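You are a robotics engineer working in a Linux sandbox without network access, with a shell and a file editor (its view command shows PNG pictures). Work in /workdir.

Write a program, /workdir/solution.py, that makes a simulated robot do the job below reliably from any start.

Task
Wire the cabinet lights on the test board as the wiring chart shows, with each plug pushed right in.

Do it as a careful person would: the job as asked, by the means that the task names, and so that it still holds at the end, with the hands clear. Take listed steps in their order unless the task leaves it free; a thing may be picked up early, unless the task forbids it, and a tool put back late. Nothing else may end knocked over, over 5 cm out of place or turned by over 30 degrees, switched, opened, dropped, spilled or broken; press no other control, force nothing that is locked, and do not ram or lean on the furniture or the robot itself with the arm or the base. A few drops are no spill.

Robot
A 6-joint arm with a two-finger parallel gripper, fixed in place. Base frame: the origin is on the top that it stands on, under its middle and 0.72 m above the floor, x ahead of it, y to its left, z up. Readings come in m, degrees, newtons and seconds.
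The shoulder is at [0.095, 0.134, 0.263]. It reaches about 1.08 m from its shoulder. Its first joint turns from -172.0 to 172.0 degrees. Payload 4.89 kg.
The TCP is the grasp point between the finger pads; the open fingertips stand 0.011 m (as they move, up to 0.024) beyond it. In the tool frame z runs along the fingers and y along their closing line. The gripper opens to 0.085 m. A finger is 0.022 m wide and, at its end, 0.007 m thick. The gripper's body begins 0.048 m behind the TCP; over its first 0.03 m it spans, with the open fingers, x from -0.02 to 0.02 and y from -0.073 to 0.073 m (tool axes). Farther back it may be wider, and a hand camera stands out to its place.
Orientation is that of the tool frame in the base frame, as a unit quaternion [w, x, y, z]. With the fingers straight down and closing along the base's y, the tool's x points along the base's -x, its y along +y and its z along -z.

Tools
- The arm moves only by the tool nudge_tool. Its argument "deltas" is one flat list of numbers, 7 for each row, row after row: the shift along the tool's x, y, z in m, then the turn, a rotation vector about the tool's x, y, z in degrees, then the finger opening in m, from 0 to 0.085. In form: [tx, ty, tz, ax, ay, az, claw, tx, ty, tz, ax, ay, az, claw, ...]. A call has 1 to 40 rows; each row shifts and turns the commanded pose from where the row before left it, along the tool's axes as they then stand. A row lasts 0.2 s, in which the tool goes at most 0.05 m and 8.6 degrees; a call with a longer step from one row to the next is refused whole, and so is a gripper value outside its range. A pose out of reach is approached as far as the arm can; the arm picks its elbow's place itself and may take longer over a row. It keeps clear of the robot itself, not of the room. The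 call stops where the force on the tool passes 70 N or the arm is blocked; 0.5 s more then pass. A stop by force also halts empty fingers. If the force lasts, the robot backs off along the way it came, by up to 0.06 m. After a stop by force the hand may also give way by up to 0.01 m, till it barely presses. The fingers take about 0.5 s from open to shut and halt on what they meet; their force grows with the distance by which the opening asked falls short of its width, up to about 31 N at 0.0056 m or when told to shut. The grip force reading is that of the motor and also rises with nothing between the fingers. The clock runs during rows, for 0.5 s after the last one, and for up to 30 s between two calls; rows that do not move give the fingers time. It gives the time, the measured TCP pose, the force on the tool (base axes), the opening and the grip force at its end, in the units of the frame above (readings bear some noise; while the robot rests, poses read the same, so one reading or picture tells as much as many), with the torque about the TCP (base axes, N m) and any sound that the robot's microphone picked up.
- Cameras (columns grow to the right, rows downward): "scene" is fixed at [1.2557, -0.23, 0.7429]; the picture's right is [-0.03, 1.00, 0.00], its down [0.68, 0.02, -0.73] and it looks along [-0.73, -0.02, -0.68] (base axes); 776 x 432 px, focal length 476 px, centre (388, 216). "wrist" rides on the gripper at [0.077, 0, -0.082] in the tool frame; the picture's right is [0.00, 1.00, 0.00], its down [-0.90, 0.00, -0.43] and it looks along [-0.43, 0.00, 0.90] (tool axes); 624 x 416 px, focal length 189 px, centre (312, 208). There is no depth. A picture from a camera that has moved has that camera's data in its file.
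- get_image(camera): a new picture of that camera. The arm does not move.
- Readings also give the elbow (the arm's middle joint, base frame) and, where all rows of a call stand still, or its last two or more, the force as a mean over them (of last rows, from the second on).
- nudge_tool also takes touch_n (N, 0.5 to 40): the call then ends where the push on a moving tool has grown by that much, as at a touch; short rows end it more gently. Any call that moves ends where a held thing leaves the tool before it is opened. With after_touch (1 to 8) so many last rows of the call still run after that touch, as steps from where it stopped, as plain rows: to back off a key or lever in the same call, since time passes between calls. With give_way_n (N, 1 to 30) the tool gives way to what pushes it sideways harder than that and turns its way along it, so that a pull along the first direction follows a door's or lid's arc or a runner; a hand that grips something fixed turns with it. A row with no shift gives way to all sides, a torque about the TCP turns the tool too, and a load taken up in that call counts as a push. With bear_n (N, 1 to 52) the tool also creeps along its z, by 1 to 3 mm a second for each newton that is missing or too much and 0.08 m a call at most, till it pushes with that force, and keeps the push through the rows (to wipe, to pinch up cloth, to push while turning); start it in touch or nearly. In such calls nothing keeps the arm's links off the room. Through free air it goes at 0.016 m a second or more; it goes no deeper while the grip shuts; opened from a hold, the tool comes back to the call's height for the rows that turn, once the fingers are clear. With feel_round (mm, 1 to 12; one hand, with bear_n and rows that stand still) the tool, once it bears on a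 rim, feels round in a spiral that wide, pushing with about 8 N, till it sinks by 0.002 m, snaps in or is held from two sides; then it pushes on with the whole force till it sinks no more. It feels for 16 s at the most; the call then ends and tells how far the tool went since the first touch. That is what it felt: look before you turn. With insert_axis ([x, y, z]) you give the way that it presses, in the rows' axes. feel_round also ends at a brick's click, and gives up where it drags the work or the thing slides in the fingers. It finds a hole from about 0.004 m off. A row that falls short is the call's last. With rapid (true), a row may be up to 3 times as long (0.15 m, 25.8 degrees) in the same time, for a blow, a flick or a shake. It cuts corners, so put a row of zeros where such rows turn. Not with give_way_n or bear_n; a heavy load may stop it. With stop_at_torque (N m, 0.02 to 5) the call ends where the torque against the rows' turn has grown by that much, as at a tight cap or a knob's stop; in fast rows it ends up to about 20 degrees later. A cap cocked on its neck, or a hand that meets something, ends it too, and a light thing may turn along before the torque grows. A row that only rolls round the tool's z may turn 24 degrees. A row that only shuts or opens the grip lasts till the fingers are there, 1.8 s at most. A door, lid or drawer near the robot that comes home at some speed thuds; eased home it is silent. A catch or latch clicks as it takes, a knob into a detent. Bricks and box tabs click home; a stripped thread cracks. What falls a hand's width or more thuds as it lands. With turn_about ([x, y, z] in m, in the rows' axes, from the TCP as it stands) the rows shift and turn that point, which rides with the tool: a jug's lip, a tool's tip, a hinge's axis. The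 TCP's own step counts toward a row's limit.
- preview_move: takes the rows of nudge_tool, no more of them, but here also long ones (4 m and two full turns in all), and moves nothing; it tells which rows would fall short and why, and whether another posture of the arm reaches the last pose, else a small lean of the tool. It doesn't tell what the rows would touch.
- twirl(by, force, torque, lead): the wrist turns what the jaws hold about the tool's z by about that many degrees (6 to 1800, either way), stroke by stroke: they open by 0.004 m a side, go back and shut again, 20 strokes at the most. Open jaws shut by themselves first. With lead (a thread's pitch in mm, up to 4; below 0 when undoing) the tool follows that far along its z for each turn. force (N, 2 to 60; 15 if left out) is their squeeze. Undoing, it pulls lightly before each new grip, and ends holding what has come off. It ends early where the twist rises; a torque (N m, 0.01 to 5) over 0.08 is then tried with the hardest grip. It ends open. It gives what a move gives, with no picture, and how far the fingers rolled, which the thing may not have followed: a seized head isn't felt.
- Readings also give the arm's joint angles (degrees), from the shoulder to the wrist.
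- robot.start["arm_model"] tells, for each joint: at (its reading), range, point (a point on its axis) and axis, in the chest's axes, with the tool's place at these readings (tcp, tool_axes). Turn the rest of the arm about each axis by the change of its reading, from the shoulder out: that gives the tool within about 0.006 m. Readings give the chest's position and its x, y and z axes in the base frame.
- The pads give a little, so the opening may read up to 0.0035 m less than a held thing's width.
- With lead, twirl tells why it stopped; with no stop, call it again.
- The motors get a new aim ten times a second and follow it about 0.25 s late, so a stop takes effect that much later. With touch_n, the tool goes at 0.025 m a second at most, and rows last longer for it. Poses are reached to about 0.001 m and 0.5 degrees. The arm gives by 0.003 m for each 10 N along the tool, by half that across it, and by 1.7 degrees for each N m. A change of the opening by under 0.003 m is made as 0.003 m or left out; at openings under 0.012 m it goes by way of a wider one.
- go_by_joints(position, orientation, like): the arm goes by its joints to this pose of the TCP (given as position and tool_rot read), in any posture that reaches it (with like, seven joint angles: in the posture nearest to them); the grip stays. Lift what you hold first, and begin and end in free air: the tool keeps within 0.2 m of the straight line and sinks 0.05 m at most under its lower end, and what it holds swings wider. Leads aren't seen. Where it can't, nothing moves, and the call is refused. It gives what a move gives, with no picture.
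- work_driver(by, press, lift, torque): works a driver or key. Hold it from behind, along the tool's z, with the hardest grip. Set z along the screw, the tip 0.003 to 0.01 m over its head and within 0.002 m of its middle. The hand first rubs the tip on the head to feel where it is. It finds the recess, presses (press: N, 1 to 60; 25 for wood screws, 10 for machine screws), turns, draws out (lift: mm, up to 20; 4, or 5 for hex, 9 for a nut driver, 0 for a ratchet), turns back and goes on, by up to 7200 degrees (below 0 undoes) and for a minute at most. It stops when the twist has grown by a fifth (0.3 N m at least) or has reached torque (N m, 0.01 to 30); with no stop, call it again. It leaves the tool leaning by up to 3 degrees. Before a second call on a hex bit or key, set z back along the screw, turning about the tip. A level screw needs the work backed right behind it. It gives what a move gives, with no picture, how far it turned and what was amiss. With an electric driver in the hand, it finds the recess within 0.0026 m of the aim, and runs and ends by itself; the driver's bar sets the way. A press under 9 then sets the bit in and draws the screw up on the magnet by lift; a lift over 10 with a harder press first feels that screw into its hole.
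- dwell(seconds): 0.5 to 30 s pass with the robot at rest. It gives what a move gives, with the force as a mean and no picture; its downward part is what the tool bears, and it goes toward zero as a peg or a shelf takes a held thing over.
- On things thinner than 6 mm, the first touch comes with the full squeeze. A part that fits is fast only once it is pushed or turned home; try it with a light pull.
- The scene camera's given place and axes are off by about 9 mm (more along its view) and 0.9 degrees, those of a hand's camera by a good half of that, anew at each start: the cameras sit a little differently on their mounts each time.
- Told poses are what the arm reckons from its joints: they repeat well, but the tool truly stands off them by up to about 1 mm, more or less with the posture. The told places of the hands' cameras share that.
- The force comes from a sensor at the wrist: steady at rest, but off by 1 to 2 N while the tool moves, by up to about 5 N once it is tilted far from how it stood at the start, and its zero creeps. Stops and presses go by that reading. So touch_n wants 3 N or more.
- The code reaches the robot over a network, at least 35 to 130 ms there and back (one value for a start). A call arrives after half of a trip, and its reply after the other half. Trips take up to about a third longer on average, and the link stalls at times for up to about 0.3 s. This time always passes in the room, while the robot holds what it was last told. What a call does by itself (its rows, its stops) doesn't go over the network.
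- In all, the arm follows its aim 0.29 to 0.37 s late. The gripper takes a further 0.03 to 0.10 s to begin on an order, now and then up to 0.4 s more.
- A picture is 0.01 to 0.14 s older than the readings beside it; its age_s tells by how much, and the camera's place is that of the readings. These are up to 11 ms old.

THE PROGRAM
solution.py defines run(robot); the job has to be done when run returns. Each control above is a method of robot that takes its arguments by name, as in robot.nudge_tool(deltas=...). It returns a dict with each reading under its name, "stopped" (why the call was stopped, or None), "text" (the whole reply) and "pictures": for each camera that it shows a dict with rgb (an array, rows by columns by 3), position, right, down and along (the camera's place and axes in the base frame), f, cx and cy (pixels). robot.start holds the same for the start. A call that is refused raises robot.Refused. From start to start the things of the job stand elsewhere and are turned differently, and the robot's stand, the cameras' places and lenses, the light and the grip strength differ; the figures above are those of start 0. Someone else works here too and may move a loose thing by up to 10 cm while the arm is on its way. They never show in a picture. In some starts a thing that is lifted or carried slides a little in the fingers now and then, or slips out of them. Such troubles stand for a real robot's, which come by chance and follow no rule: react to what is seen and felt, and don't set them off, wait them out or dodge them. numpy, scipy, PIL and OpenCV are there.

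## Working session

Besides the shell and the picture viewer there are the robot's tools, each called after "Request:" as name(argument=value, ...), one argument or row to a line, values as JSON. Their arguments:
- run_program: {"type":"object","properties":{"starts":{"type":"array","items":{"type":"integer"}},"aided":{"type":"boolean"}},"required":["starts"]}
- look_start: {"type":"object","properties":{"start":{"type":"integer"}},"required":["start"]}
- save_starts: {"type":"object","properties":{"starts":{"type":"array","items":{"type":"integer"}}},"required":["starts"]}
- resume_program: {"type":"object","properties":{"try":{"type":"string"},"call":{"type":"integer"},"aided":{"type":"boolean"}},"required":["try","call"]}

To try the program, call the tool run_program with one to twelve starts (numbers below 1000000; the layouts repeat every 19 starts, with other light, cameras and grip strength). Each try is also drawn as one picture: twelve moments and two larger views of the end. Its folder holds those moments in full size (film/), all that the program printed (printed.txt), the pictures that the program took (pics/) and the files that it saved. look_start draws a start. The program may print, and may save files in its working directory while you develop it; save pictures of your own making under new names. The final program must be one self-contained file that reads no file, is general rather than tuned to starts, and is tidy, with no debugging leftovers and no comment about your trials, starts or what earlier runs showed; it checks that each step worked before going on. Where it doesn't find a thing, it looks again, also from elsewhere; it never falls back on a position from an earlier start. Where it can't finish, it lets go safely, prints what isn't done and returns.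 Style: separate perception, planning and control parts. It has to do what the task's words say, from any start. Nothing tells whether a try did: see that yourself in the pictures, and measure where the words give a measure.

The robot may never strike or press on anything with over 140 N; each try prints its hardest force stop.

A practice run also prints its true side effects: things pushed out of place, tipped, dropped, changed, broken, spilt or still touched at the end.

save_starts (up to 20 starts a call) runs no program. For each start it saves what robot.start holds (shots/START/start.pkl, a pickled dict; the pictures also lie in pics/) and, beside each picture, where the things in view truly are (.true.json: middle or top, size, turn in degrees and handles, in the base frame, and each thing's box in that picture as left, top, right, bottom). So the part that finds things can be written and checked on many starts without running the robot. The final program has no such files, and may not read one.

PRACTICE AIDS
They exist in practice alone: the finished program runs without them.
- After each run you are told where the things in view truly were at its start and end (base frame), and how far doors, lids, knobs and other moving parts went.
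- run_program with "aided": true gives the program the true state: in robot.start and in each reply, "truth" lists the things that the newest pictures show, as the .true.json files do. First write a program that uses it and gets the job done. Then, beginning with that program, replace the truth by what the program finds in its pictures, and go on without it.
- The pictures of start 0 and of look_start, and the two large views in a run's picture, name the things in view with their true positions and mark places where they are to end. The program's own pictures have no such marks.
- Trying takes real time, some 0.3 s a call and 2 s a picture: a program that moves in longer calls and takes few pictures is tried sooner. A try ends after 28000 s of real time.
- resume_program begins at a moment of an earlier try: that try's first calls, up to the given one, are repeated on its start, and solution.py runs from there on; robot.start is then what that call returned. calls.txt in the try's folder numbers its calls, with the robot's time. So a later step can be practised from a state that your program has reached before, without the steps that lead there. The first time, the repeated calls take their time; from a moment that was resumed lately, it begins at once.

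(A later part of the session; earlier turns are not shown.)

View /workdir/w/a.png

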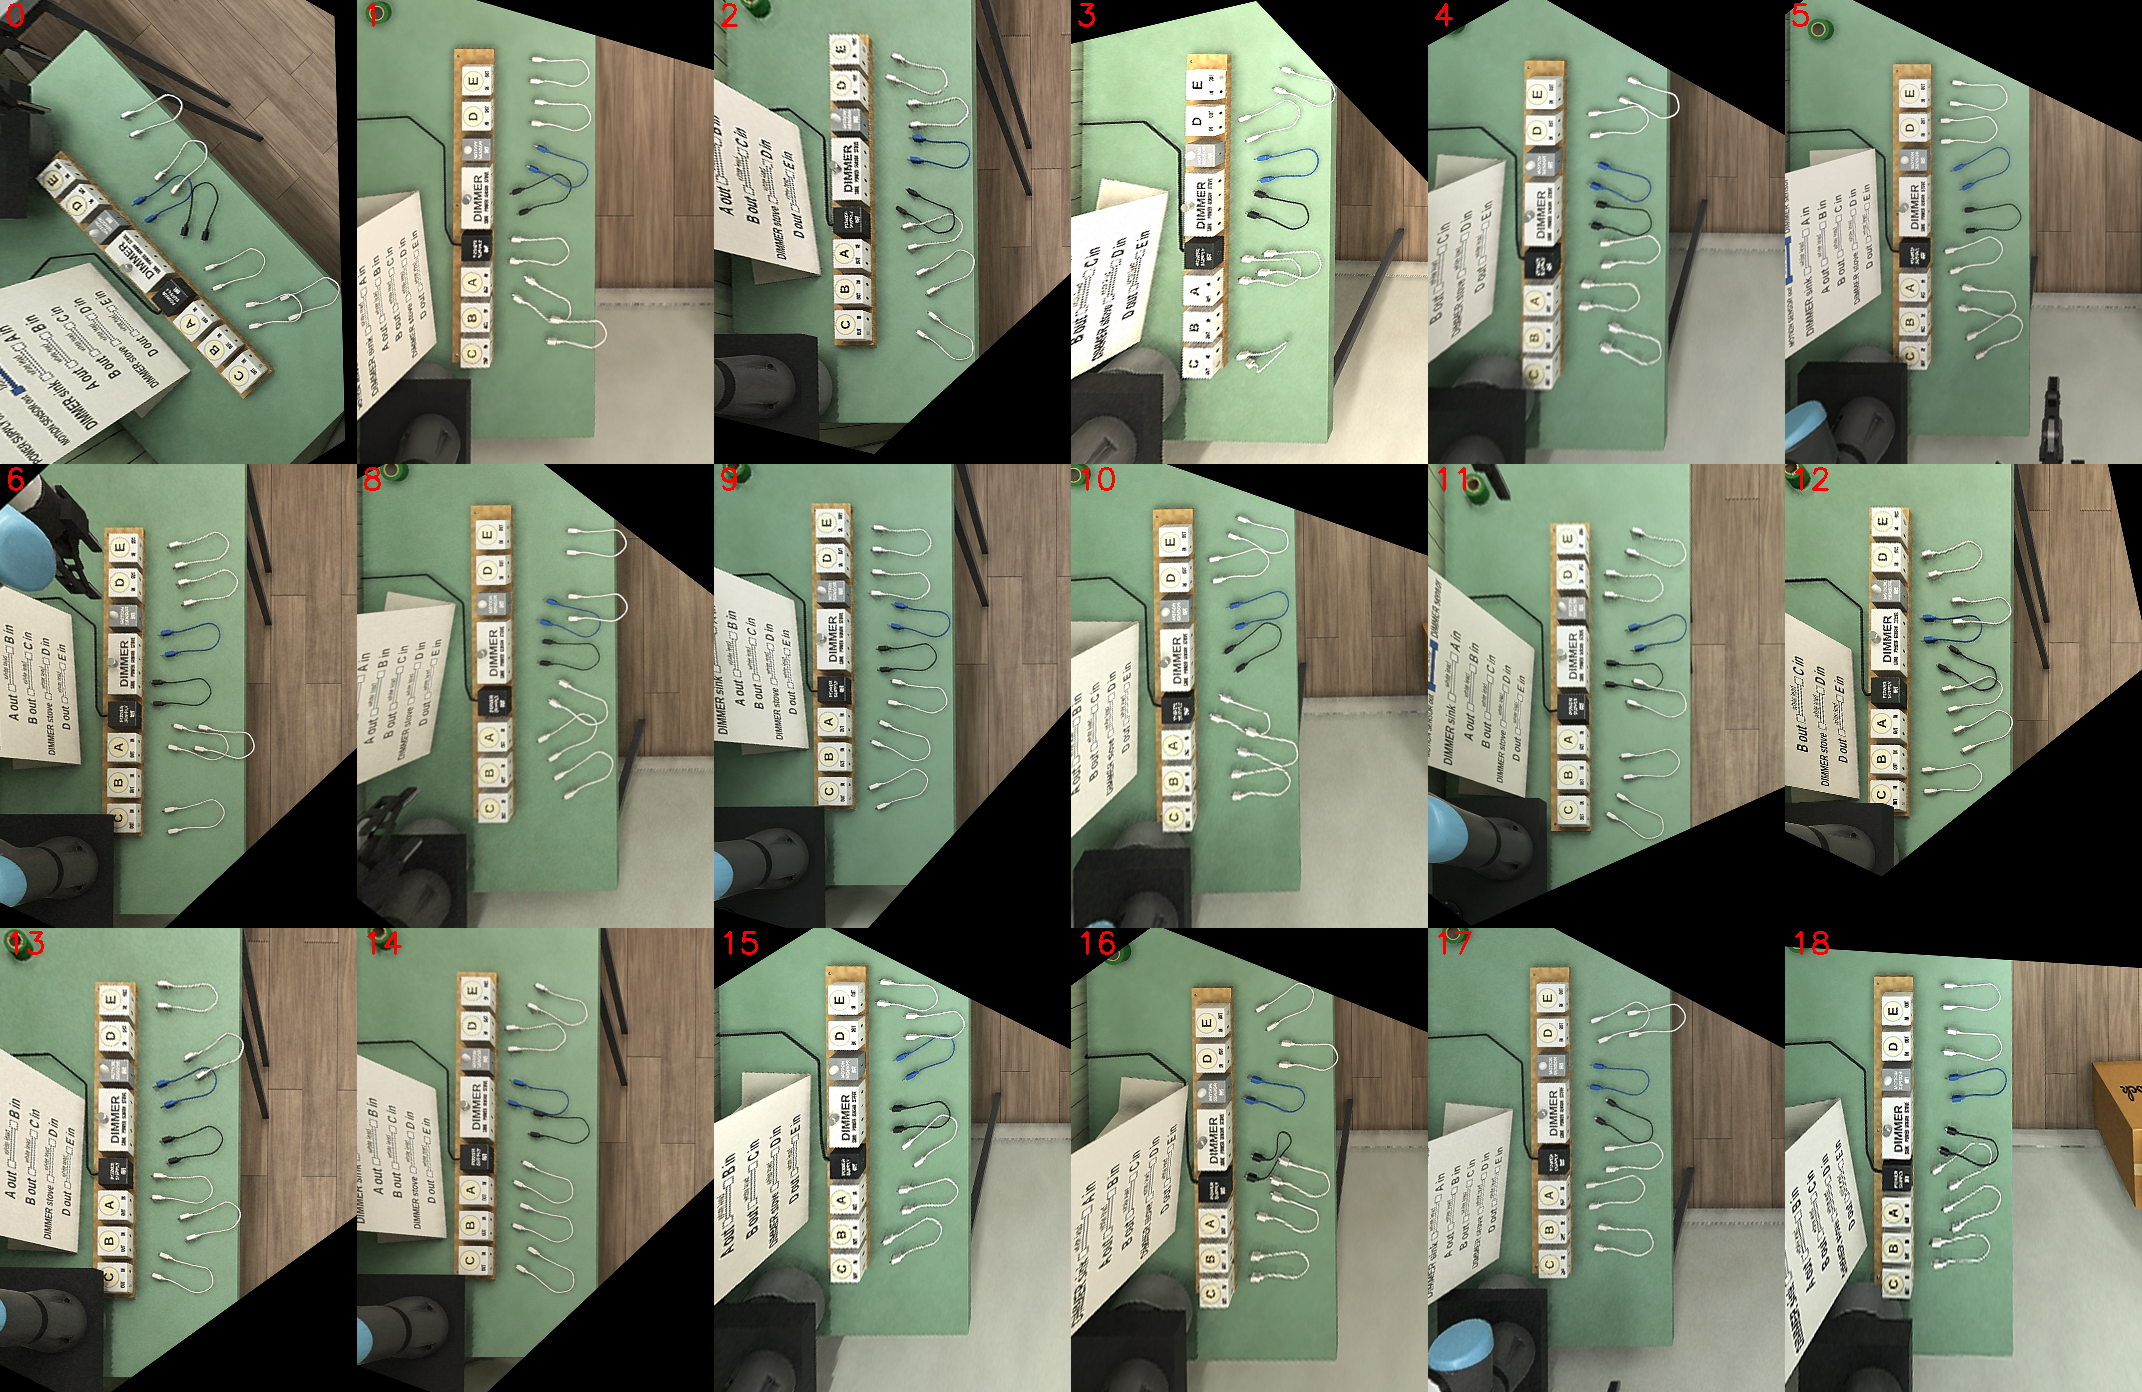

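```bash
cd /workdir; cat > w/base.py <<'E'
import numpy as np, pickle
from scipy.spatial.transform import Rotation as Rot
def R_of(q): return Rot.from_quat([q[1],q[2],q[3],q[0]]).as_matrix()
def down(psi,tilt=0.0):
    """tool x at azimuth psi; tilt>0 leans fingers toward -x of the tool"""
    c,s=np.cos(np.radians(psi)),np.sin(np.radians(psi))
    R=np.array([[c,s,0],[s,-c,0],[0,0,-1.0]])
    return R@Rot.from_euler('y',-tilt,degrees=True).as_matrix()
class A:
    def __init__(s,robot):
        s.r=robot; s.last=robot.start; s.p=np.array(s.last['position']); s.R=R_of(s.last['tool_rot']); s.w=0.085; s.log=[]
    def rows(s,p,R,w,step=0.045,astep=8.0):
        rv=Rot.from_matrix(s.R.T@R).as_rotvec()
        n=int(max(1,np.ceil(np.linalg.norm(p-s.p)/step),np.ceil(np.degrees(np.linalg.norm(rv))/astep)))
        out=[];Rc=s.R.copy()
        for i in range(n):
            out+=list(Rc.T@(p-s.p)/n)+list(np.degrees(rv)/n)+[w]
            Rc=Rc@Rot.from_rotvec(rv/n).as_matrix()
        return [float(x) for x in out]
    def go(s,p,R=None,w=None,step=0.045,hold=0,**kw):
        p=np.array(p,float); R=s.R if R is None else R; w=s.w if w is None else w
        rows=s.rows(p,R,w,step)+[0,0,0,0,0,0,w]*hold
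        s.last=s.r.nudge_tool(deltas=rows,**kw)
        s.p=p;s.R=R;s.w=w
        m=s.last
        print('go',np.round(p,4),'->',m['position'],'ang',np.round(np.degrees(Rot.from_matrix(R.T@R_of(m['tool_rot'])).as_rotvec()),2),'F',m['ft_force'],'w',m['width'],m['grasp_force'],'j',m['joint angles'],m['stopped'],'t',m['t'],list(m.get('pictures',{})))
        return m
    def pic(s,cam='wrist'):
        m=s.r.get_image(camera=cam)
        s.log.append((dict(m['pictures'][cam]),{k:v for k,v in s.last.items() if k!='pictures'},{k:v for k,v in m.items() if k!='pictures'}))
        return m['pictures'][cam]
    def save(s): pickle.dump(s.log,open('log.pkl','wb'))
E
cat w/base.py > solution.py; cat >> solution.py <<'E'
def run(robot):
    a=A(robot)
    a.go([0.25,0.5,0.28],down(180)); print(a.last['text'])
    a.go([0.25,0.5,0.2],down(90)); a.pic(); print(a.log[-1][2])
    a.go([0.25,0.5,0.12],down(0)); a.pic()
    for y in (0.85,0.7,0.55,0.4,0.25):
        a.go([0.22,y,0.06],down(0)); a.pic()
    a.go([0.22,0.5,0.06],down(0,30)); a.pic()
    a.go([0.21,0.5,0.035],down(0,45)); a.pic()
    a.go([0.3,0.5,0.06],down(0));
    a.go([0.3,0.55,0.04],down(90)); a.pic()
    a.go([0.33,0.6,0.03],down(180)); a.pic()
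    a.go([0.33,0.8,0.03],down(180)); a.pic()
    a.go([0.33,0.8,0.1],down(180),0.012,hold=3); a.pic()
    a.go([0.33,0.8,0.1],down(180),0.03,hold=3); a.pic()
    a.go([0.25,0.15,0.1],down(180),0.03); a.pic(); a.pic('scene')
    a.save()
E
```

```text
(no output)
```

Request:
run_program(
  starts=[1],
)

```text
start 1: the program ran to its end; ended at 37 s after 33 calls; force stops 0; side effects: none; picture: runs/003_start1/film.png
truly, at the start (base frame, m): white lead middle [0.446, 0.19, 0.002]; white plug middle [0.352, 0.173, 0.006], turned 82.0 degrees; white plug middle [0.361, 0.232, 0.006], turned 82.0 degrees; white lead middle [0.35, 0.265, 0.002]; white plug middle [0.259, 0.29, 0.006], turned 56.0 degrees; white plug middle [0.292, 0.34, 0.006], turned 56.0 degrees; white lead middle [0.341, 0.418, 0.002]; white plug middle [0.249, 0.394, 0.006], turned 86.0 degrees; white plug middle [0.253, 0.454, 0.006], turned 86.0 degrees; black lead middle [0.349, 0.586, 0.002]; black plug middle [0.273, 0.528, 0.006], turned 109.0 degrees; black plug middle [0.254, 0.585, 0.006], turned 109.0 degrees; blue lead middle [0.394, 0.639, 0.004]; blue plug middle [0.298, 0.648, 0.006], turned 65.0 degrees; blue plug middle [0.321, 0.704, 0.006], turned 67.0 degrees; white lead middle [0.401, 0.791, 0.002]
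truly, at the end (base frame, m): white lead middle [0.446, 0.19, 0.002]; white plug middle [0.352, 0.173, 0.006], turned 82.0 degrees; white plug middle [0.361, 0.232, 0.006], turned 82.0 degrees; white lead middle [0.35, 0.265, 0.002]; white plug middle [0.259, 0.29, 0.006], turned 56.0 degrees; white plug middle [0.292, 0.34, 0.006], turned 56.0 degrees; white lead middle [0.341, 0.418, 0.002]; white plug middle [0.249, 0.394, 0.006], turned 86.0 degrees; white plug middle [0.253, 0.454, 0.006], turned 86.0 degrees; black lead middle [0.349, 0.586, 0.002]; black plug middle [0.273, 0.528, 0.006], turned 109.0 degrees; black plug middle [0.254, 0.585, 0.006], turned 109.0 degrees; blue lead middle [0.394, 0.639, 0.004]; blue plug middle [0.298, 0.648, 0.006], turned 65.0 degrees; blue plug middle [0.321, 0.704, 0.006], turned 67.0 degrees; white lead middle [0.401, 0.791, 0.002]
.12] -> [0.2512, 0.4992, 0.1711] ang [  0.12  -0.24 -58.92] F [-0.2, 0.0, 0.4] w 0.0852 0.0 j [54.4, 16.6, 0.0, 114.4, 130.9, 89.8, 175.5] None t 7.4 []
go [0.22 0.85 0.06] -> [0.2428, 0.503, 0.1692] ang [  0.48  -0.6  -60.  ] F [0.4, -0.1, 0.3] w 0.0852 0.1 j [55.2, 16.9, 0.0, 114.3, 131.0, 89.3, 175.2] None t 8.5 []
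go [0.22 0.7  0.06] -> [0.3732, 0.4273, 0.1679] ang [  0.72  -0.6  -60.  ] F [0.0, 0.0, -0.1] w 0.0852 0.0 j [38.8, 16.5, 0.0, 115.1, 131.0, 89.2, 158.8] None t 10.1 []
go [0.22 0.55 0.06] -> [0.5033, 0.3518, 0.166] ang [  0.72  -0.48 -60.  ] F [0.5, 0.1, -0.2] w 0.0852 0.0 j [24.5, 20.8, 0.0, 109.1, 129.3, 89.5, 144.6] None t 11.8 []
go [0.22 0.4  0.06] -> [0.6326, 0.2771, 0.1643] ang [  0.72  -0.48 -60.  ] F [0.1, 0.0, 0.3] w 0.0852 0.1 j [13.5, 28.8, 0.0, 96.7, 124.9, 89.6, 133.5] None t 13.4 []
go [0.22 0.25 0.06] -> [0.7626, 0.2013, 0.1627] ang [  0.72  -0.48 -60.  ] F [-0.1, 0.5, -0.1] w 0.0852 0.0 j [5.3, 40.1, 0.0, 77.5, 116.9, 89.7, 125.3] None t 15.0 []
go [0.22 0.5  0.06] -> [0.5453, 0.3273, 0.1652] ang [-29.79  -0.2  -51.87] F [-0.2, -1.0, -0.8] w 0.0852 0.1 j [27.2, 36.0, 0.0, 82.6, 92.6, 105.5, 150.9] None t 17.0 []
go [0.21  0.5   0.035] -> [0.5404, 0.318, 0.1407] ang [-42.32  -0.38 -42.88] F [-0.7, -0.5, -0.2] w 0.0852 0.0 j [28.9, 45.1, 0.0, 73.3, 77.6, 111.2, 156.5] None t 18.2 []
go [0.3  0.5  0.06] -> [0.5864, 0.3967, 0.1657] ang [  0.36  -0.36 -59.9 ] F [0.1, -0.4, -0.3] w 0.0852 0.1 j [25.1, 31.3, 0.0, 92.5, 123.4, 89.6, 145.2] None t 20.2 []
go [0.3  0.55 0.04] -> [0.5428, 0.4215, 0.1458] ang [  0.68   0.51 -59.87] F [0.4, -0.1, -0.1] w 0.0852 0.0 j [28.9, 30.9, 0.0, 96.7, 127.0, 89.6, 58.9] None t 23.4 []
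go [0.33 0.6  0.03] -> [0.5141, 0.4728, 0.1371] ang [ -0.6    0.36 -59.9 ] F [0.3, 0.0, -0.3] w 0.0852 0.0 j [34.1, 33.1, 0.0, 94.5, 127.3, 89.4, -25.8] None t 26.6 []
go [0.33 0.8  0.03] -> [0.341, 0.5732, 0.1386] ang [ -0.48   0.24 -59.84] F [0.2, 0.5, 0.2] w 0.0852 0.1 j [51.6, 31.0, 0.0, 98.0, 128.9, 89.5, -8.2] None t 28.4 []
go [0.33 0.8  0.1 ] -> [0.3421, 0.5722, 0.2085] ang [ -0.6    0.24 -59.84] F [0.2, 0.2, -0.2] w 0.012 0.1 j [51.4, 25.6, 0.0, 94.4, 120.0, 89.4, -8.4] None t 30.2 []
go [0.33 0.8  0.1 ] -> [0.3421, 0.5722, 0.2085] ang [ -0.6    0.24 -59.84] F [0.7, 0.2, -0.3] w 0.03 0.1 j [51.4, 25.6, 0.0, 94.4, 120.0, 89.4, -8.4] None t 32.0 []
go [0.25 0.15 0.1 ] -> [0.8635, 0.1781, 0.2015] ang [ -0.6    0.36 -59.74] F [0.1, 0.2, -0.2] w 0.03 0.0 j [3.0, 51.3, 0.0, 51.2, 101.9, 89.6, -56.7] None t 36.7 []
```

```bash
cd /workdir; ls runs/003_start1 runs/003_start1/*/ | head -70; head -30 runs/003_start1/printed.txt | cut -c1-400; head -5 runs/003_start1/calls.txt | cut -c1-300
python3 - <<'E'
s=open('w/base.py').read()
s=s.replace("        s.p=p;s.R=R;s.w=w\n","        s.p=np.array(s.last['position']);s.R=R_of(s.last['tool_rot']);s.w=w\n")
s=s.replace("    def pic(","""    def gj(s,p,R):
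        q=Rot.from_matrix(R).as_quat()
        m=s.last=s.r.go_by_joints(position=list(p),orientation=[q[3],q[0],q[1],q[2]])
        s.p=np.array(s.last['position']);s.R=R_of(s.last['tool_rot'])
        print('gj',p,m['position'],m['joint angles'],m['t'])
    def pic(""")
open('w/base.py','w').write(s)
E
cat w/base.py > solution.py; cat >> solution.py <<'E'
def run(robot):
    a=A(robot)
    a.go([0.25,0.5,0.28],down(180)); 
    a.go([0.25,0.5,0.2],down(-90)); a.pic()
    a.go([0.25,0.5,0.12],down(0)); a.pic()
    for y in (0.85,0.7,0.55,0.4,0.25):
        a.go([0.22,y,0.06],down(0)); a.pic()
    a.go([0.22,0.5,0.06],down(0,30)); a.pic()
    a.go([0.21,0.5,0.035],down(0,45)); a.pic()
    a.go([0.3,0.5,0.06],down(0));
    a.go([0.3,0.55,0.04],down(-90)); a.pic()
    a.go([0.33,0.6,0.04],down(180)); a.pic()
    a.go([0.33,0.8,0.04],down(180)); a.pic()
    a.go([0.33,0.8,0.1],down(180),0.012,hold=3); a.pic()
    a.go([0.33,0.8,0.1],down(180),0.03,hold=3); a.pic()
    a.go([0.3,0.2,0.1],down(180),0.03); a.pic(); a.pic('scene')
    a.save()
E
```

```text
runs/003_start1:
calls.txt
film
film.png
log.pkl
pics
printed.txt
solution.py

runs/003_start1/film/:
00_0s.png
01_6s.png
02_6s.png
03_12s.png
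04_17s.png
05_23s.png
06_23s.png
07_28s.png
08_37s.png
09_37s.png
10_37s.png
11_37s.png

runs/003_start1/pics/:
000_scene.json
000_scene.png
000_wrist.json
000_wrist.png
004_wrist.json
004_wrist.png
006_wrist.json
006_wrist.png
008_wrist.json
008_wrist.png
010_wrist.json
010_wrist.png
013_wrist.json
013_wrist.png
015_wrist.json
015_wrist.png
017_wrist.json
017_wrist.png
020_wrist.json
020_wrist.png
022_wrist.json
022_wrist.png
026_wrist.json
026_wrist.png
028_wrist.json
028_wrist.png
031_wrist.json
031_wrist.png
033_wrist.json
033_wrist.png
035_wrist.json
035_wrist.png
038_wrist.json
038_wrist.png
039_scene.json
039_scene.png
go [0.25 0.5  0.28] -> [0.2507, 0.5004, 0.2799] ang [ 0.23 -0.    0.11] F [0.2, 0.0, -0.2] w 0.0852 0.1 j [54.7, 8.4, 0.0, 105.9, 114.1, 90.1, 54.8] None t 2.5 []
t: 2.5
position: [0.2507, 0.5004, 0.2799]
tool_rot: [0.0, 0.001, 1.0, -0.002]
ft_force: [0.2, 0.0, -0.2]
wrist_torque: [-0.01, 0.03, -0.02]
width: 0.0852
grasp_force: 0.1
joint angles: [54.7, 8.4, 0.0, 105.9, 114.1, 90.1, 54.8]
elbow: [0.0899, 0.0549, 0.6841]
joints allow a turn about the tool's z of: [120.0, -230.0]
chest position: [-0.0001, -0.0001, 0.263]
chest axes: [[1.0, -0.0001, 0.0], [0.0001, 1.0, 0.0], [0.0, 0.0, 1.0]]
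go [0.25 0.5  0.2 ] -> [0.2503, 0.5003, 0.1988] ang [ 0.24 -0.08  0.16] F [0.2, 0.0, 0.1] w 0.0852 0.1 j [54.6, 14.2, 0.0, 112.4, 126.4, 89.8, 144.7] None t 5.6 []
{'stopped': None, 'text': 'taken', 'taken': ''}
go [0.25 0.5  0.12] -> [0.2512, 0.4992, 0.1711] ang [  0.12  -0.24 -58.92] F [-0.2, 0.0, 0.4] w 0.0852 0.0 j [54.4, 16.6, 0.0, 114.4, 130.9, 89.8, 175.5] None t 7.4 []
go [0.22 0.85 0.06] -> [0.2428, 0.503, 0.1692] ang [  0.48  -0.6  -60.  ] F [0.4, -0.1, 0.3] w 0.0852 0.1 j [55.2, 16.9, 0.0, 114.3, 131.0, 89.3, 175.2] None t 8.5 []
go [0.22 0.7  0.06] -> [0.3732, 0.4273, 0.1679] ang [  0.72  -0.6  -60.  ] F [0.0, 0.0, -0.1] w 0.0852 0.0 j [38.8, 16.5, 0.0, 115.1, 131.0, 89.2, 158.8] None t 10.1 []
go [0.22 0.55 0.06] -> [0.5033, 0.3518, 0.166] ang [  0.72  -0.48 -60.  ] F [0.5, 0.1, -0.2] w 0.0852 0.0 j [24.5, 20.8, 0.0, 109.1, 129.3, 89.5, 144.6] None t 11.8 []
go [0.22 0.4  0.06] -> [0.6326, 0.2771, 0.1643] ang [  0.72  -0.48 -60.  ] F [0.1, 0.0, 0.3] w 0.0852 0.1 j [13.5, 28.8, 0.0, 96.7, 124.9, 89.6, 133.5] None t 13.4 []
go [0.22 0.25 0.06] -> [0.7626, 0.2013, 0.1627] ang [  0.72  -0.48 -60.  ] F [-0.1, 0.5, -0.1] w 0.0852 0.0 j [5.3, 40.1, 0.0, 77.5, 116.9, 89.7, 125.3] None t 15.0 []
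go [0.22 0.5  0.06] -> [0.5453, 0.3273, 0.1652] ang [-29.79  -0.2  -51.87] F [-0.2, -1.0, -0.8] w 0.0852 0.1 j [27.2, 36.0, 0.0, 82.6, 92.6, 105.5, 150.9] None t 17.0 []
go [0.21  0.5   0.035] -> [0.5404, 0.318, 0.1407] ang [-42.32  -0.38 -42.88] F [-0.7, -0.5, -0.2] w 0.0852 0.0 j [28.9, 45.1, 0.0, 73.3, 77.6, 111.2, 156.5] None t 18.2 []
go [0.3  0.5  0.06] -> [0.5864, 0.3967, 0.1657] ang [  0.36  -0.36 -59.9 ] F [0.1, -0.4, -0.3] w 0.0852 0.1 j [25.1, 31.3, 0.0, 92.5, 123.4, 89.6, 145.2] None t 20.2 []
go [0.3  0.55 0.04] -> [0.5428, 0.4215, 0.1458] ang [  0.68   0.51 -59.87] F [0.4, -0.1, -0.1] w 0.0852 0.0 j [28.9, 30.9, 0.0, 96.7, 127.0, 89.6, 58.9] None t 23.4 []
go [0.33 0.6  0.03] -> [0.5141, 0.4728, 0.1371] ang [ -0.6    0.36 -59.9 ] F [0.3, 0.0, -0.3] w 0.0852 0.0 j [34.1, 33.1, 0.0, 94.5, 127.3, 89.4, -25.8] None t 26.6 []
go [0.33 0.8  0.03] -> [0.341, 0.5732, 0.1386] ang [ -0.48   0.24 -59.84] F [0.2, 0.5, 0.2] w 0.0852 0.1 j [51.6, 31.0, 0.0, 98.0, 128.9, 89.5, -8.2] None t 28.4 []
go [0.33 0.8  0.1 ] -> [0.3421, 0.5722, 0.2085] ang [ -0.6    0.24 -59.84] F [0.2, 0.2, -0.2] w 0.012 0.1 j [51.4, 25.6, 0.0, 94.4, 120.0, 89.4, -8.4] None t 30.2 []
go [0.33 0.8  0.1 ] -> [0.3421, 0.5722, 0.2085] ang [ -0.6    0.24 -59.84] F [0.7, 0.2, -0.3] w 0.03 0.1 j [51.4, 25.6, 0.0, 94.4, 120.0, 89.4, -8.4] None t 32.0 []
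go [0.25 0.15 0.1 ] -> [0.8635, 0.1781, 0.2015] ang [ -0.6    0.36 -59.74] F [0.1, 0.2, -0.2] w 0.03 0.0 j [3.0, 51.3, 0.0, 51.2, 101.9, 89.6, -56.7] None t 36.7 []
1 2.5 s nudge_tool
2 5.6 s nudge_tool
3 5.7 s get_image
4 7.4 s nudge_tool
5 7.5 s get_image
```

Request:
run_program(
  starts=[1],
)

```text
start 1: the program ran to its end; ended at 39 s after 33 calls; force stops 0; side effects: none; picture: runs/004_start1/film.png
truly, at the start (base frame, m): white lead middle [0.446, 0.19, 0.002]; white plug middle [0.352, 0.173, 0.006], turned 82.0 degrees; white plug middle [0.361, 0.232, 0.006], turned 82.0 degrees; white lead middle [0.35, 0.265, 0.002]; white plug middle [0.259, 0.29, 0.006], turned 56.0 degrees; white plug middle [0.292, 0.34, 0.006], turned 56.0 degrees; white lead middle [0.341, 0.418, 0.002]; white plug middle [0.249, 0.394, 0.006], turned 86.0 degrees; white plug middle [0.253, 0.454, 0.006], turned 86.0 degrees; black lead middle [0.349, 0.586, 0.002]; black plug middle [0.273, 0.528, 0.006], turned 109.0 degrees; black plug middle [0.254, 0.585, 0.006], turned 109.0 degrees; blue lead middle [0.394, 0.639, 0.004]; blue plug middle [0.298, 0.648, 0.006], turned 65.0 degrees; blue plug middle [0.321, 0.704, 0.006], turned 67.0 degrees; white lead middle [0.401, 0.791, 0.002]
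truly, at the end (base frame, m): white lead middle [0.446, 0.19, 0.002]; white plug middle [0.352, 0.173, 0.006], turned 82.0 degrees; white plug middle [0.361, 0.232, 0.006], turned 82.0 degrees; white lead middle [0.35, 0.265, 0.002]; white plug middle [0.259, 0.29, 0.006], turned 56.0 degrees; white plug middle [0.292, 0.34, 0.006], turned 56.0 degrees; white lead middle [0.341, 0.418, 0.002]; white plug middle [0.249, 0.394, 0.006], turned 86.0 degrees; white plug middle [0.253, 0.454, 0.006], turned 86.0 degrees; black lead middle [0.349, 0.586, 0.002]; black plug middle [0.273, 0.528, 0.006], turned 109.0 degrees; black plug middle [0.254, 0.585, 0.006], turned 109.0 degrees; blue lead middle [0.394, 0.639, 0.004]; blue plug middle [0.298, 0.648, 0.006], turned 65.0 degrees; blue plug middle [0.321, 0.704, 0.006], turned 67.0 degrees; white lead middle [0.401, 0.791, 0.002]
.0, 112.6, 126.6, 89.7, -35.6] None t 5.6 []
go [0.25 0.5  0.12] -> [0.2498, 0.5004, 0.1203] ang [0.23 0.11 0.  ] F [0.0, 0.2, -0.1] w 0.0852 0.0 j [54.7, 22.0, 0.0, 116.8, 139.0, 90.0, -125.2] None t 8.8 []
go [0.22 0.85 0.06] -> [0.2192, 0.849, 0.059] ang [0.11 0.11 0.11] F [0.3, 0.1, 0.3] w 0.0852 0.2 j [70.5, 65.4, 0.0, 45.5, 111.0, 90.1, -109.4] None t 11.4 []
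go [0.22 0.7  0.06] -> [0.2211, 0.7007, 0.0611] ang [-0.23 -0.23 -0.34] F [-0.2, 0.3, 0.1] w 0.0852 0.0 j [66.3, 46.4, 0.0, 83.7, 129.8, 89.9, -114.1] None t 13.2 []
go [0.22 0.55 0.06] -> [0.2199, 0.55, 0.0594] ang [0.11 0.34 0.11] F [0.3, 0.3, -0.1] w 0.0852 0.0 j [60.4, 32.7, 0.0, 112.0, 144.9, 90.2, -119.5] None t 14.8 []
go [0.22 0.4  0.06] -> [0.2198, 0.3998, 0.0608] ang [ 0.23 -0.23  0.11] F [0.1, 0.2, -0.2] w 0.0852 0.1 j [49.9, 20.5, 0.0, 135.5, 156.0, 89.7, -130.0] None t 16.4 []
go [0.22 0.25 0.06] -> [0.2195, 0.2498, 0.0607] ang [-0.23 -0.11  0.11] F [0.0, 0.4, 0.2] w 0.0852 0.1 j [30.7, 9.1, 0.0, 156.4, 165.4, 90.1, -149.2] None t 18.0 []
go [0.22 0.5  0.06] -> [0.2196, 0.5009, 0.06] ang [-0.53  0.34 -0.21] F [0.2, -1.7, -0.9] w 0.0852 0.0 j [47.4, 32.9, 0.0, 110.2, 121.6, 68.9, -136.9] None t 20.0 []
go [0.21  0.5   0.035] -> [0.2102, 0.4994, 0.0349] ang [ 0.47 -0.39 -0.07] F [0.0, -1.1, 0.4] w 0.0852 0.1 j [44.0, 40.3, 0.0, 105.4, 110.0, 59.9, -145.8] None t 21.2 []
go [0.3  0.5  0.06] -> [0.2996, 0.5006, 0.0602] ang [-0.34  0.23  0.11] F [-0.3, 0.2, -0.5] w 0.0852 0.1 j [50.6, 31.1, 0.0, 114.8, 145.8, 90.4, -129.3] None t 23.2 []
go [0.3  0.55 0.04] -> [0.2999, 0.5497, 0.0388] ang [-0.16 -0.   -0.16] F [0.4, 0.1, 0.3] w 0.0852 0.0 j [53.5, 37.4, 0.0, 107.3, 144.6, 90.0, -36.7] None t 26.4 []
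go [0.33 0.6  0.04] -> [0.33, 0.6006, 0.0411] ang [-0.23  0.    0.23] F [0.2, -0.1, 0.0] w 0.0852 0.0 j [54.0, 42.3, 0.0, 96.5, 138.9, 89.9, 54.2] None t 29.6 []
go [0.33 0.8  0.04] -> [0.3289, 0.7992, 0.0395] ang [ 0.34 -0.   -0.34] F [0.4, -0.2, -0.2] w 0.0852 0.2 j [62.3, 63.6, 0.0, 52.1, 115.4, 90.1, 61.9] None t 31.5 []
go [0.33 0.8  0.1 ] -> [0.33, 0.8, 0.1] ang [-0.34 -0.23  0.34] F [0.3, 0.0, -0.6] w 0.012 0.1 j [62.2, 59.3, 0.0, 51.3, 111.0, 90.0, 62.5] None t 33.4 []
go [0.33 0.8  0.1 ] -> [0.3302, 0.8001, 0.1001] ang [ 0.    0.34 -0.23] F [0.2, 0.2, -0.4] w 0.03 0.0 j [62.1, 59.6, 0.0, 50.7, 110.1, 89.7, 61.8] None t 35.0 []
go [0.3 0.2 0.1] -> [0.2994, 0.1996, 0.1001] ang [ 0.11 -0.   -0.34] F [0.0, 0.6, 0.0] w 0.03 0.1 j [14.4, -0.3, 0.0, 152.3, 151.9, 90.1, 14.1] None t 38.8 []
```

```bash
cd /workdir; cat > w/mont.py <<'E'
import cv2, numpy as np, pickle, sys
def mont(ims,cols,path='w/a.png',scale=1):
    h=max(i.shape[0] for i in ims); w=max(i.shape[1] for i in ims)
    rows=-(-len(ims)//cols)
    out=np.zeros((rows*h,cols*w,3),np.uint8)
    for k,i in enumerate(ims):
        out[(k//cols)*h:(k//cols)*h+i.shape[0],(k%cols)*w:(k%cols)*w+i.shape[1]]=i
    if scale!=1: out=cv2.resize(out,None,fx=scale,fy=scale,interpolation=cv2.INTER_CUBIC if scale>1 else cv2.INTER_AREA)
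    cv2.imwrite(path,out)
E
python3 -c "
import sys; sys.path.insert(0,'w')
from mont import *
L=pickle.load(open('runs/004_start1/log.pkl','rb'))
print(len(L))
mont([L[i][0]['rgb'][...,::-1] for i in (0,1,3,4,7,8,9,10,12)],3)
"
```

```text
16
```

View /workdir/w/a.png

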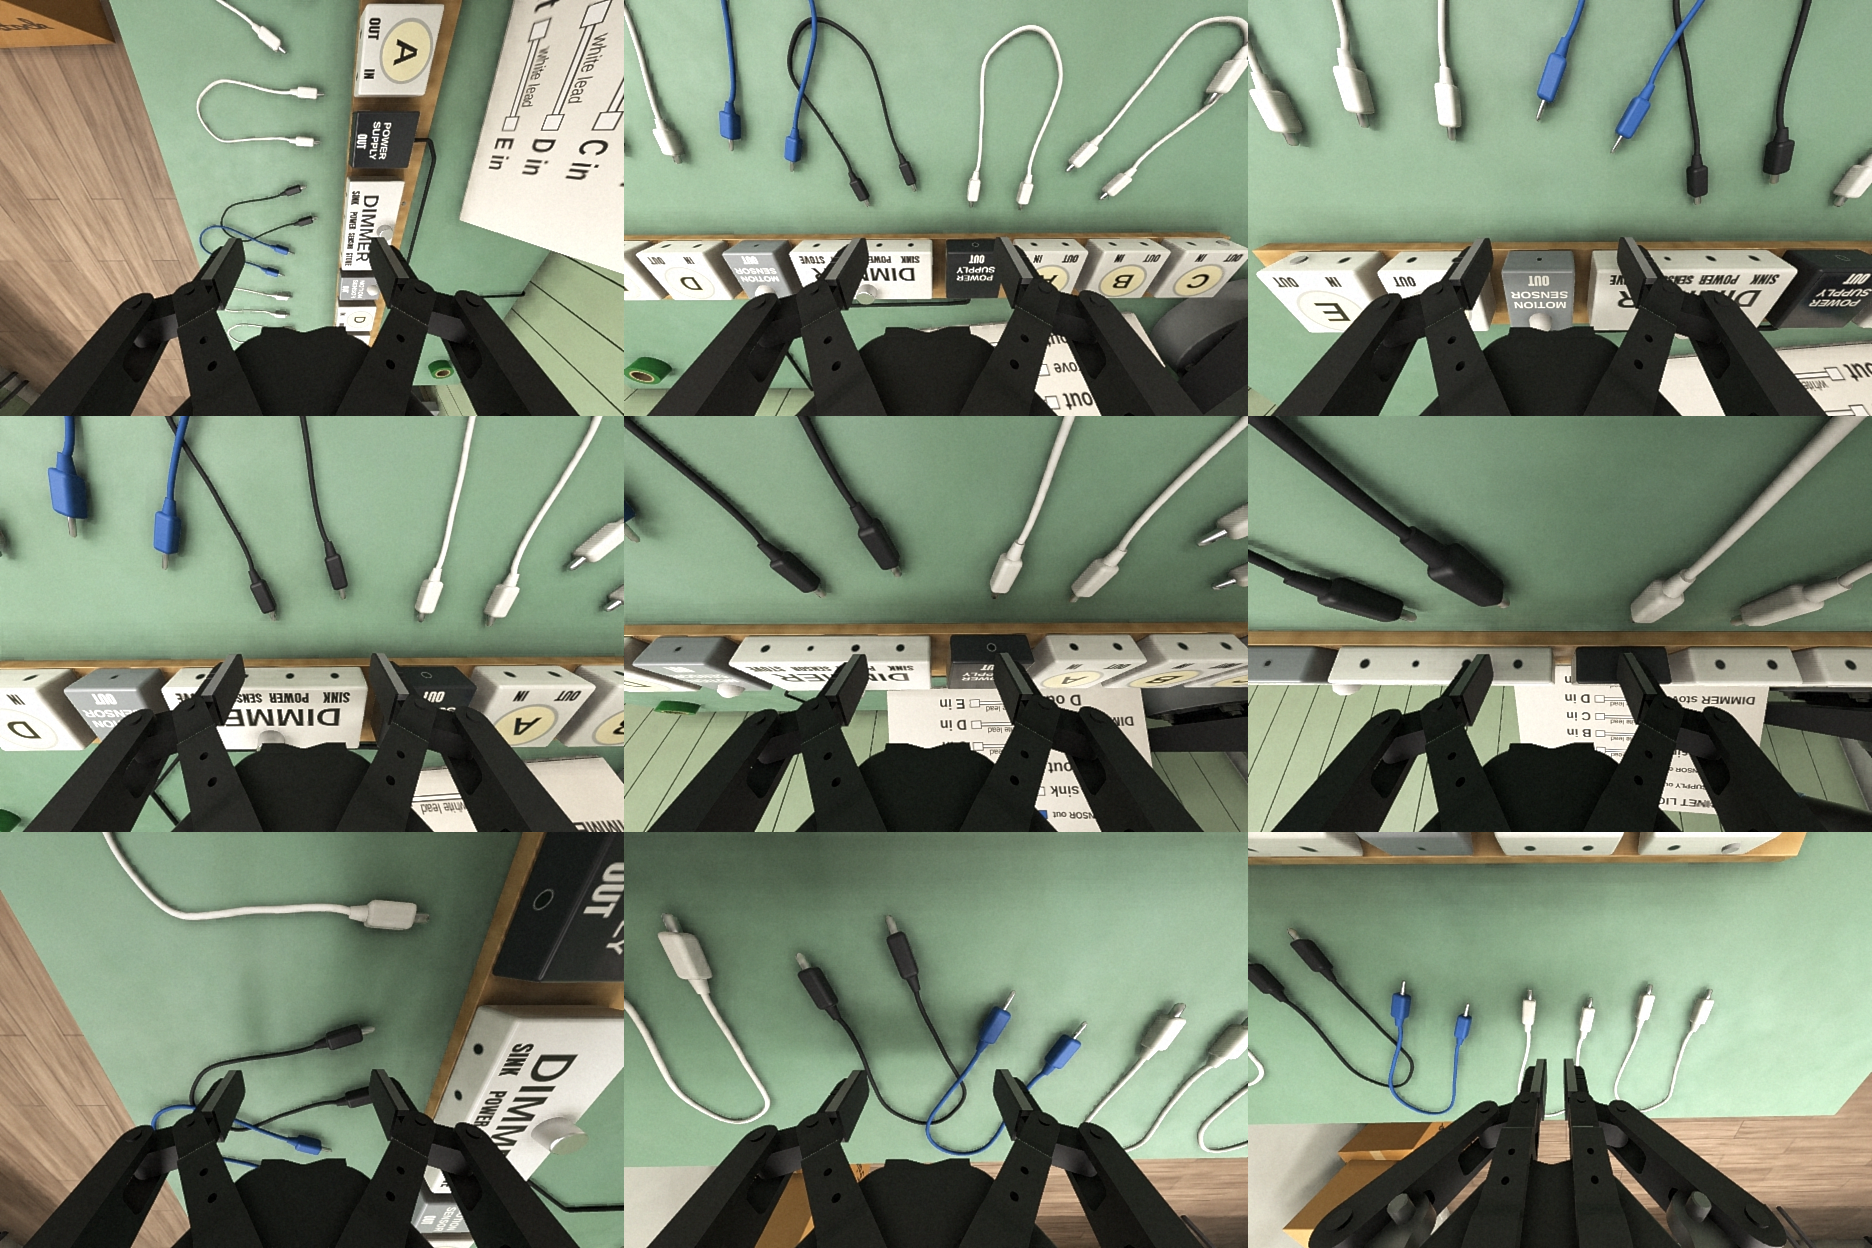

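```bash
cd /workdir; python3 -c "
import sys; sys.path.insert(0,'w')
from mont import *
L=pickle.load(open('runs/004_start1/log.pkl','rb'))
def crop(i,x,y,w=160,h=110,s=4):
    return cv2.resize(L[i][0]['rgb'][y:y+h,x:x+w,::-1],None,fx=s,fy=s,interpolation=cv2.INTER_CUBIC)
sc=cv2.resize(L[15][0]['rgb'][0:220,230:550,::-1],None,fx=2,fy=2,interpolation=cv2.INTER_CUBIC)
mont([crop(9,300,30),crop(9,464,20),crop(3,260,30),crop(7,230,190),crop(12,230,190),sc],3)
print(L[15][1])
"
```

```text
{'stopped': None, 'text': "t: 38.8\nposition: [0.2994, 0.1996, 0.1001]\ntool_rot: [0.0, -0.003, 1.0, -0.001]\nft_force: [0.0, 0.6, 0.0]\nwrist_torque: [-0.07, 0.02, 0.01]\nwidth: 0.03\ngrasp_force: 0.1\njoint angles: [14.4, -0.3, 0.0, 152.3, 151.9, 90.1, 14.1]\nelbow: [0.056, 0.0061, 0.6881]\njoints allow a turn about the tool's z of: [160.0, -190.0]\nchest position: [-0.0001, -0.0001, 0.263]\nchest axes: [[1.0, 0.0, 0.0], [0.0, 1.0, 0.0], [0.0, 0.0, 1.0]]", 't': 38.8, 'position': [0.2994, 0.1996, 0.1001], 'tool_rot': [0.0, -0.003, 1.0, -0.001], 'ft_force': [0.0, 0.6, 0.0], 'wrist_torque': [-0.07, 0.02, 0.01], 'width': 0.03, 'grasp_force': 0.1, 'joint angles': [14.4, -0.3, 0.0, 152.3, 151.9, 90.1, 14.1], 'elbow': [0.056, 0.0061, 0.6881], "joints allow a turn about the tool's z of": [160.0, -190.0], 'chest position': [-0.0001, -0.0001, 0.263], 'chest axes': [[1.0, 0.0, 0.0], [0.0, 1.0, 0.0], [0.0, 0.0, 1.0]]}
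```

View /workdir/w/a.png

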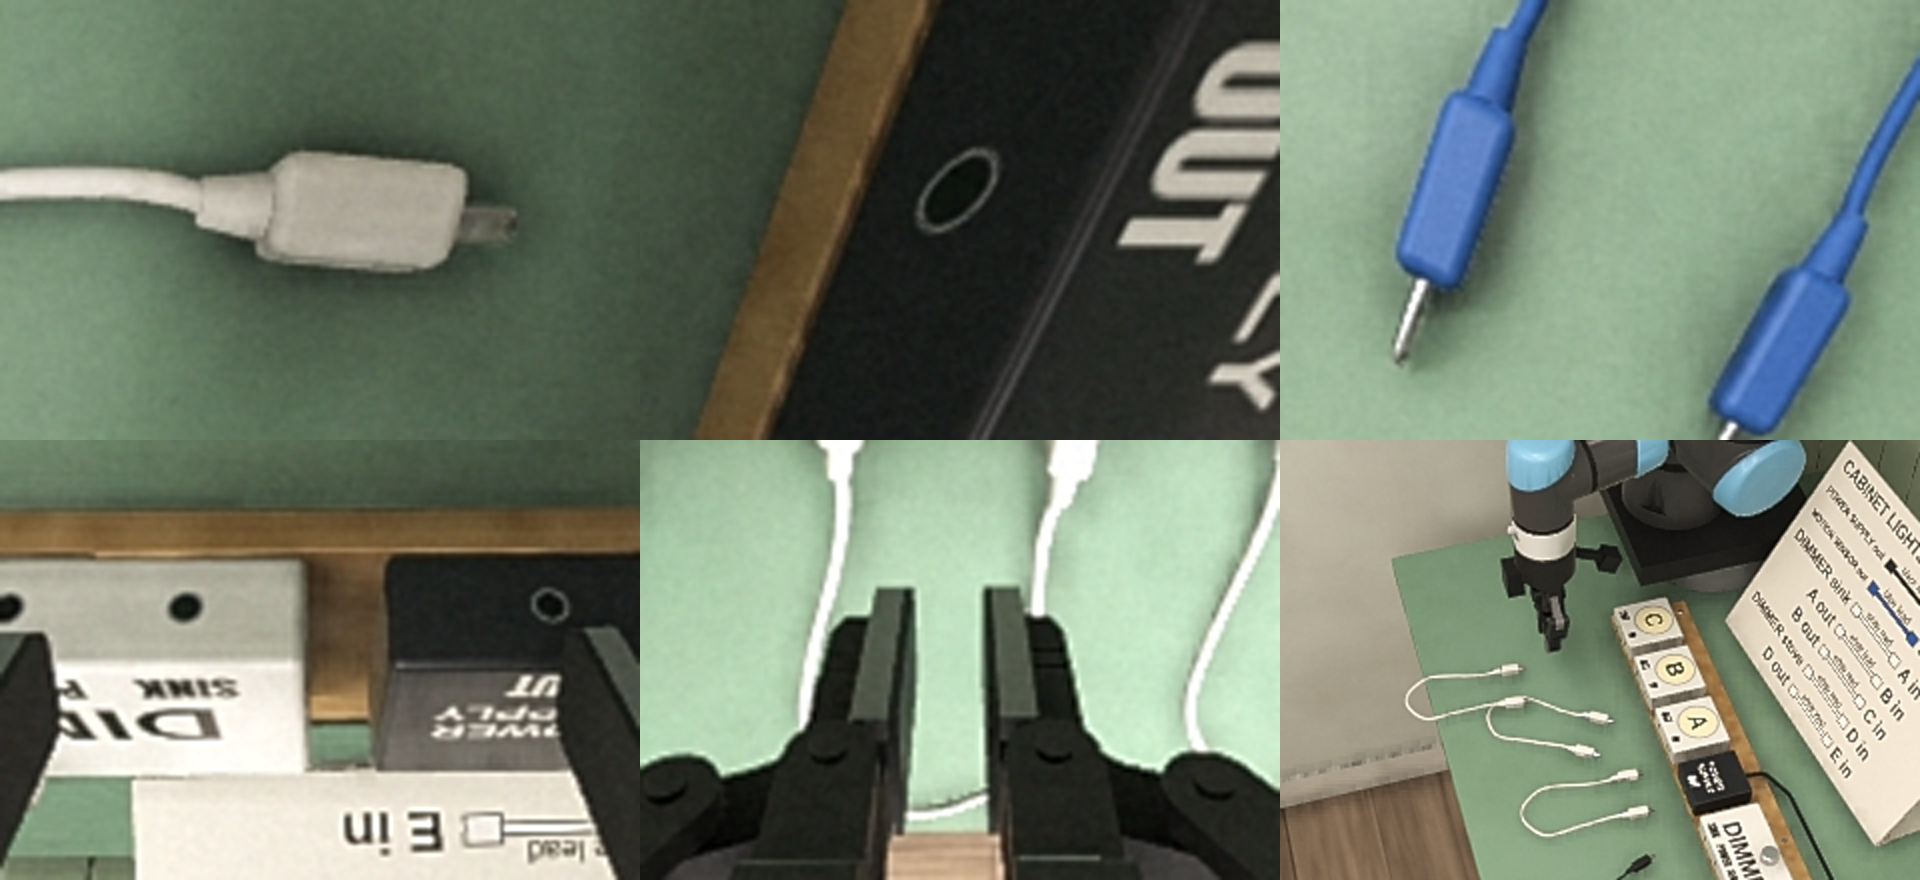

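```bash
cd /workdir; cat w/base.py > solution.py; cat >> solution.py <<'E'
def run(robot):
    a=A(robot)
    a.go([0.25,0.5,0.28],down(180)); 
    for y in (0.2,0.35,0.5,0.65,0.8,0.9):
        a.go([0.24,y,0.12],down(180)); a.pic()
    for y in (0.85,0.7,0.55,0.4,0.25):
        a.go([0.25,y,0.07],down(180,-50)); a.pic()
    a.go([0.25,0.3,0.12],down(180))
    for y in (0.3,0.45,0.6,0.75,0.9):
        a.go([0.24,y,0.08],down(-90)); a.pic()
    for y in (0.85,0.7,0.55,0.4,0.27):
        a.go([0.22,y,0.08],down(0,15)); a.pic()
    for y in (0.3,0.45,0.6,0.75,0.85):
        a.go([0.14,y,0.09],down(-10)); a.pic()
    a.go([0.3,0.3,0.2],down(-90))
    a.go([0.3,0.25,0.2],down(180))
    a.go([0.25,0.2,0.2],down(90)); a.pic()
    a.go([0.3,0.1,0.2],down(90)); a.pic()
    a.go([0.3,0.1,0.2],down(180,-40)); a.pic()
    a.go([0.3,0.25,0.2],down(220,-40)); a.pic()
    a.save()
E
```

```text
(no output)
```

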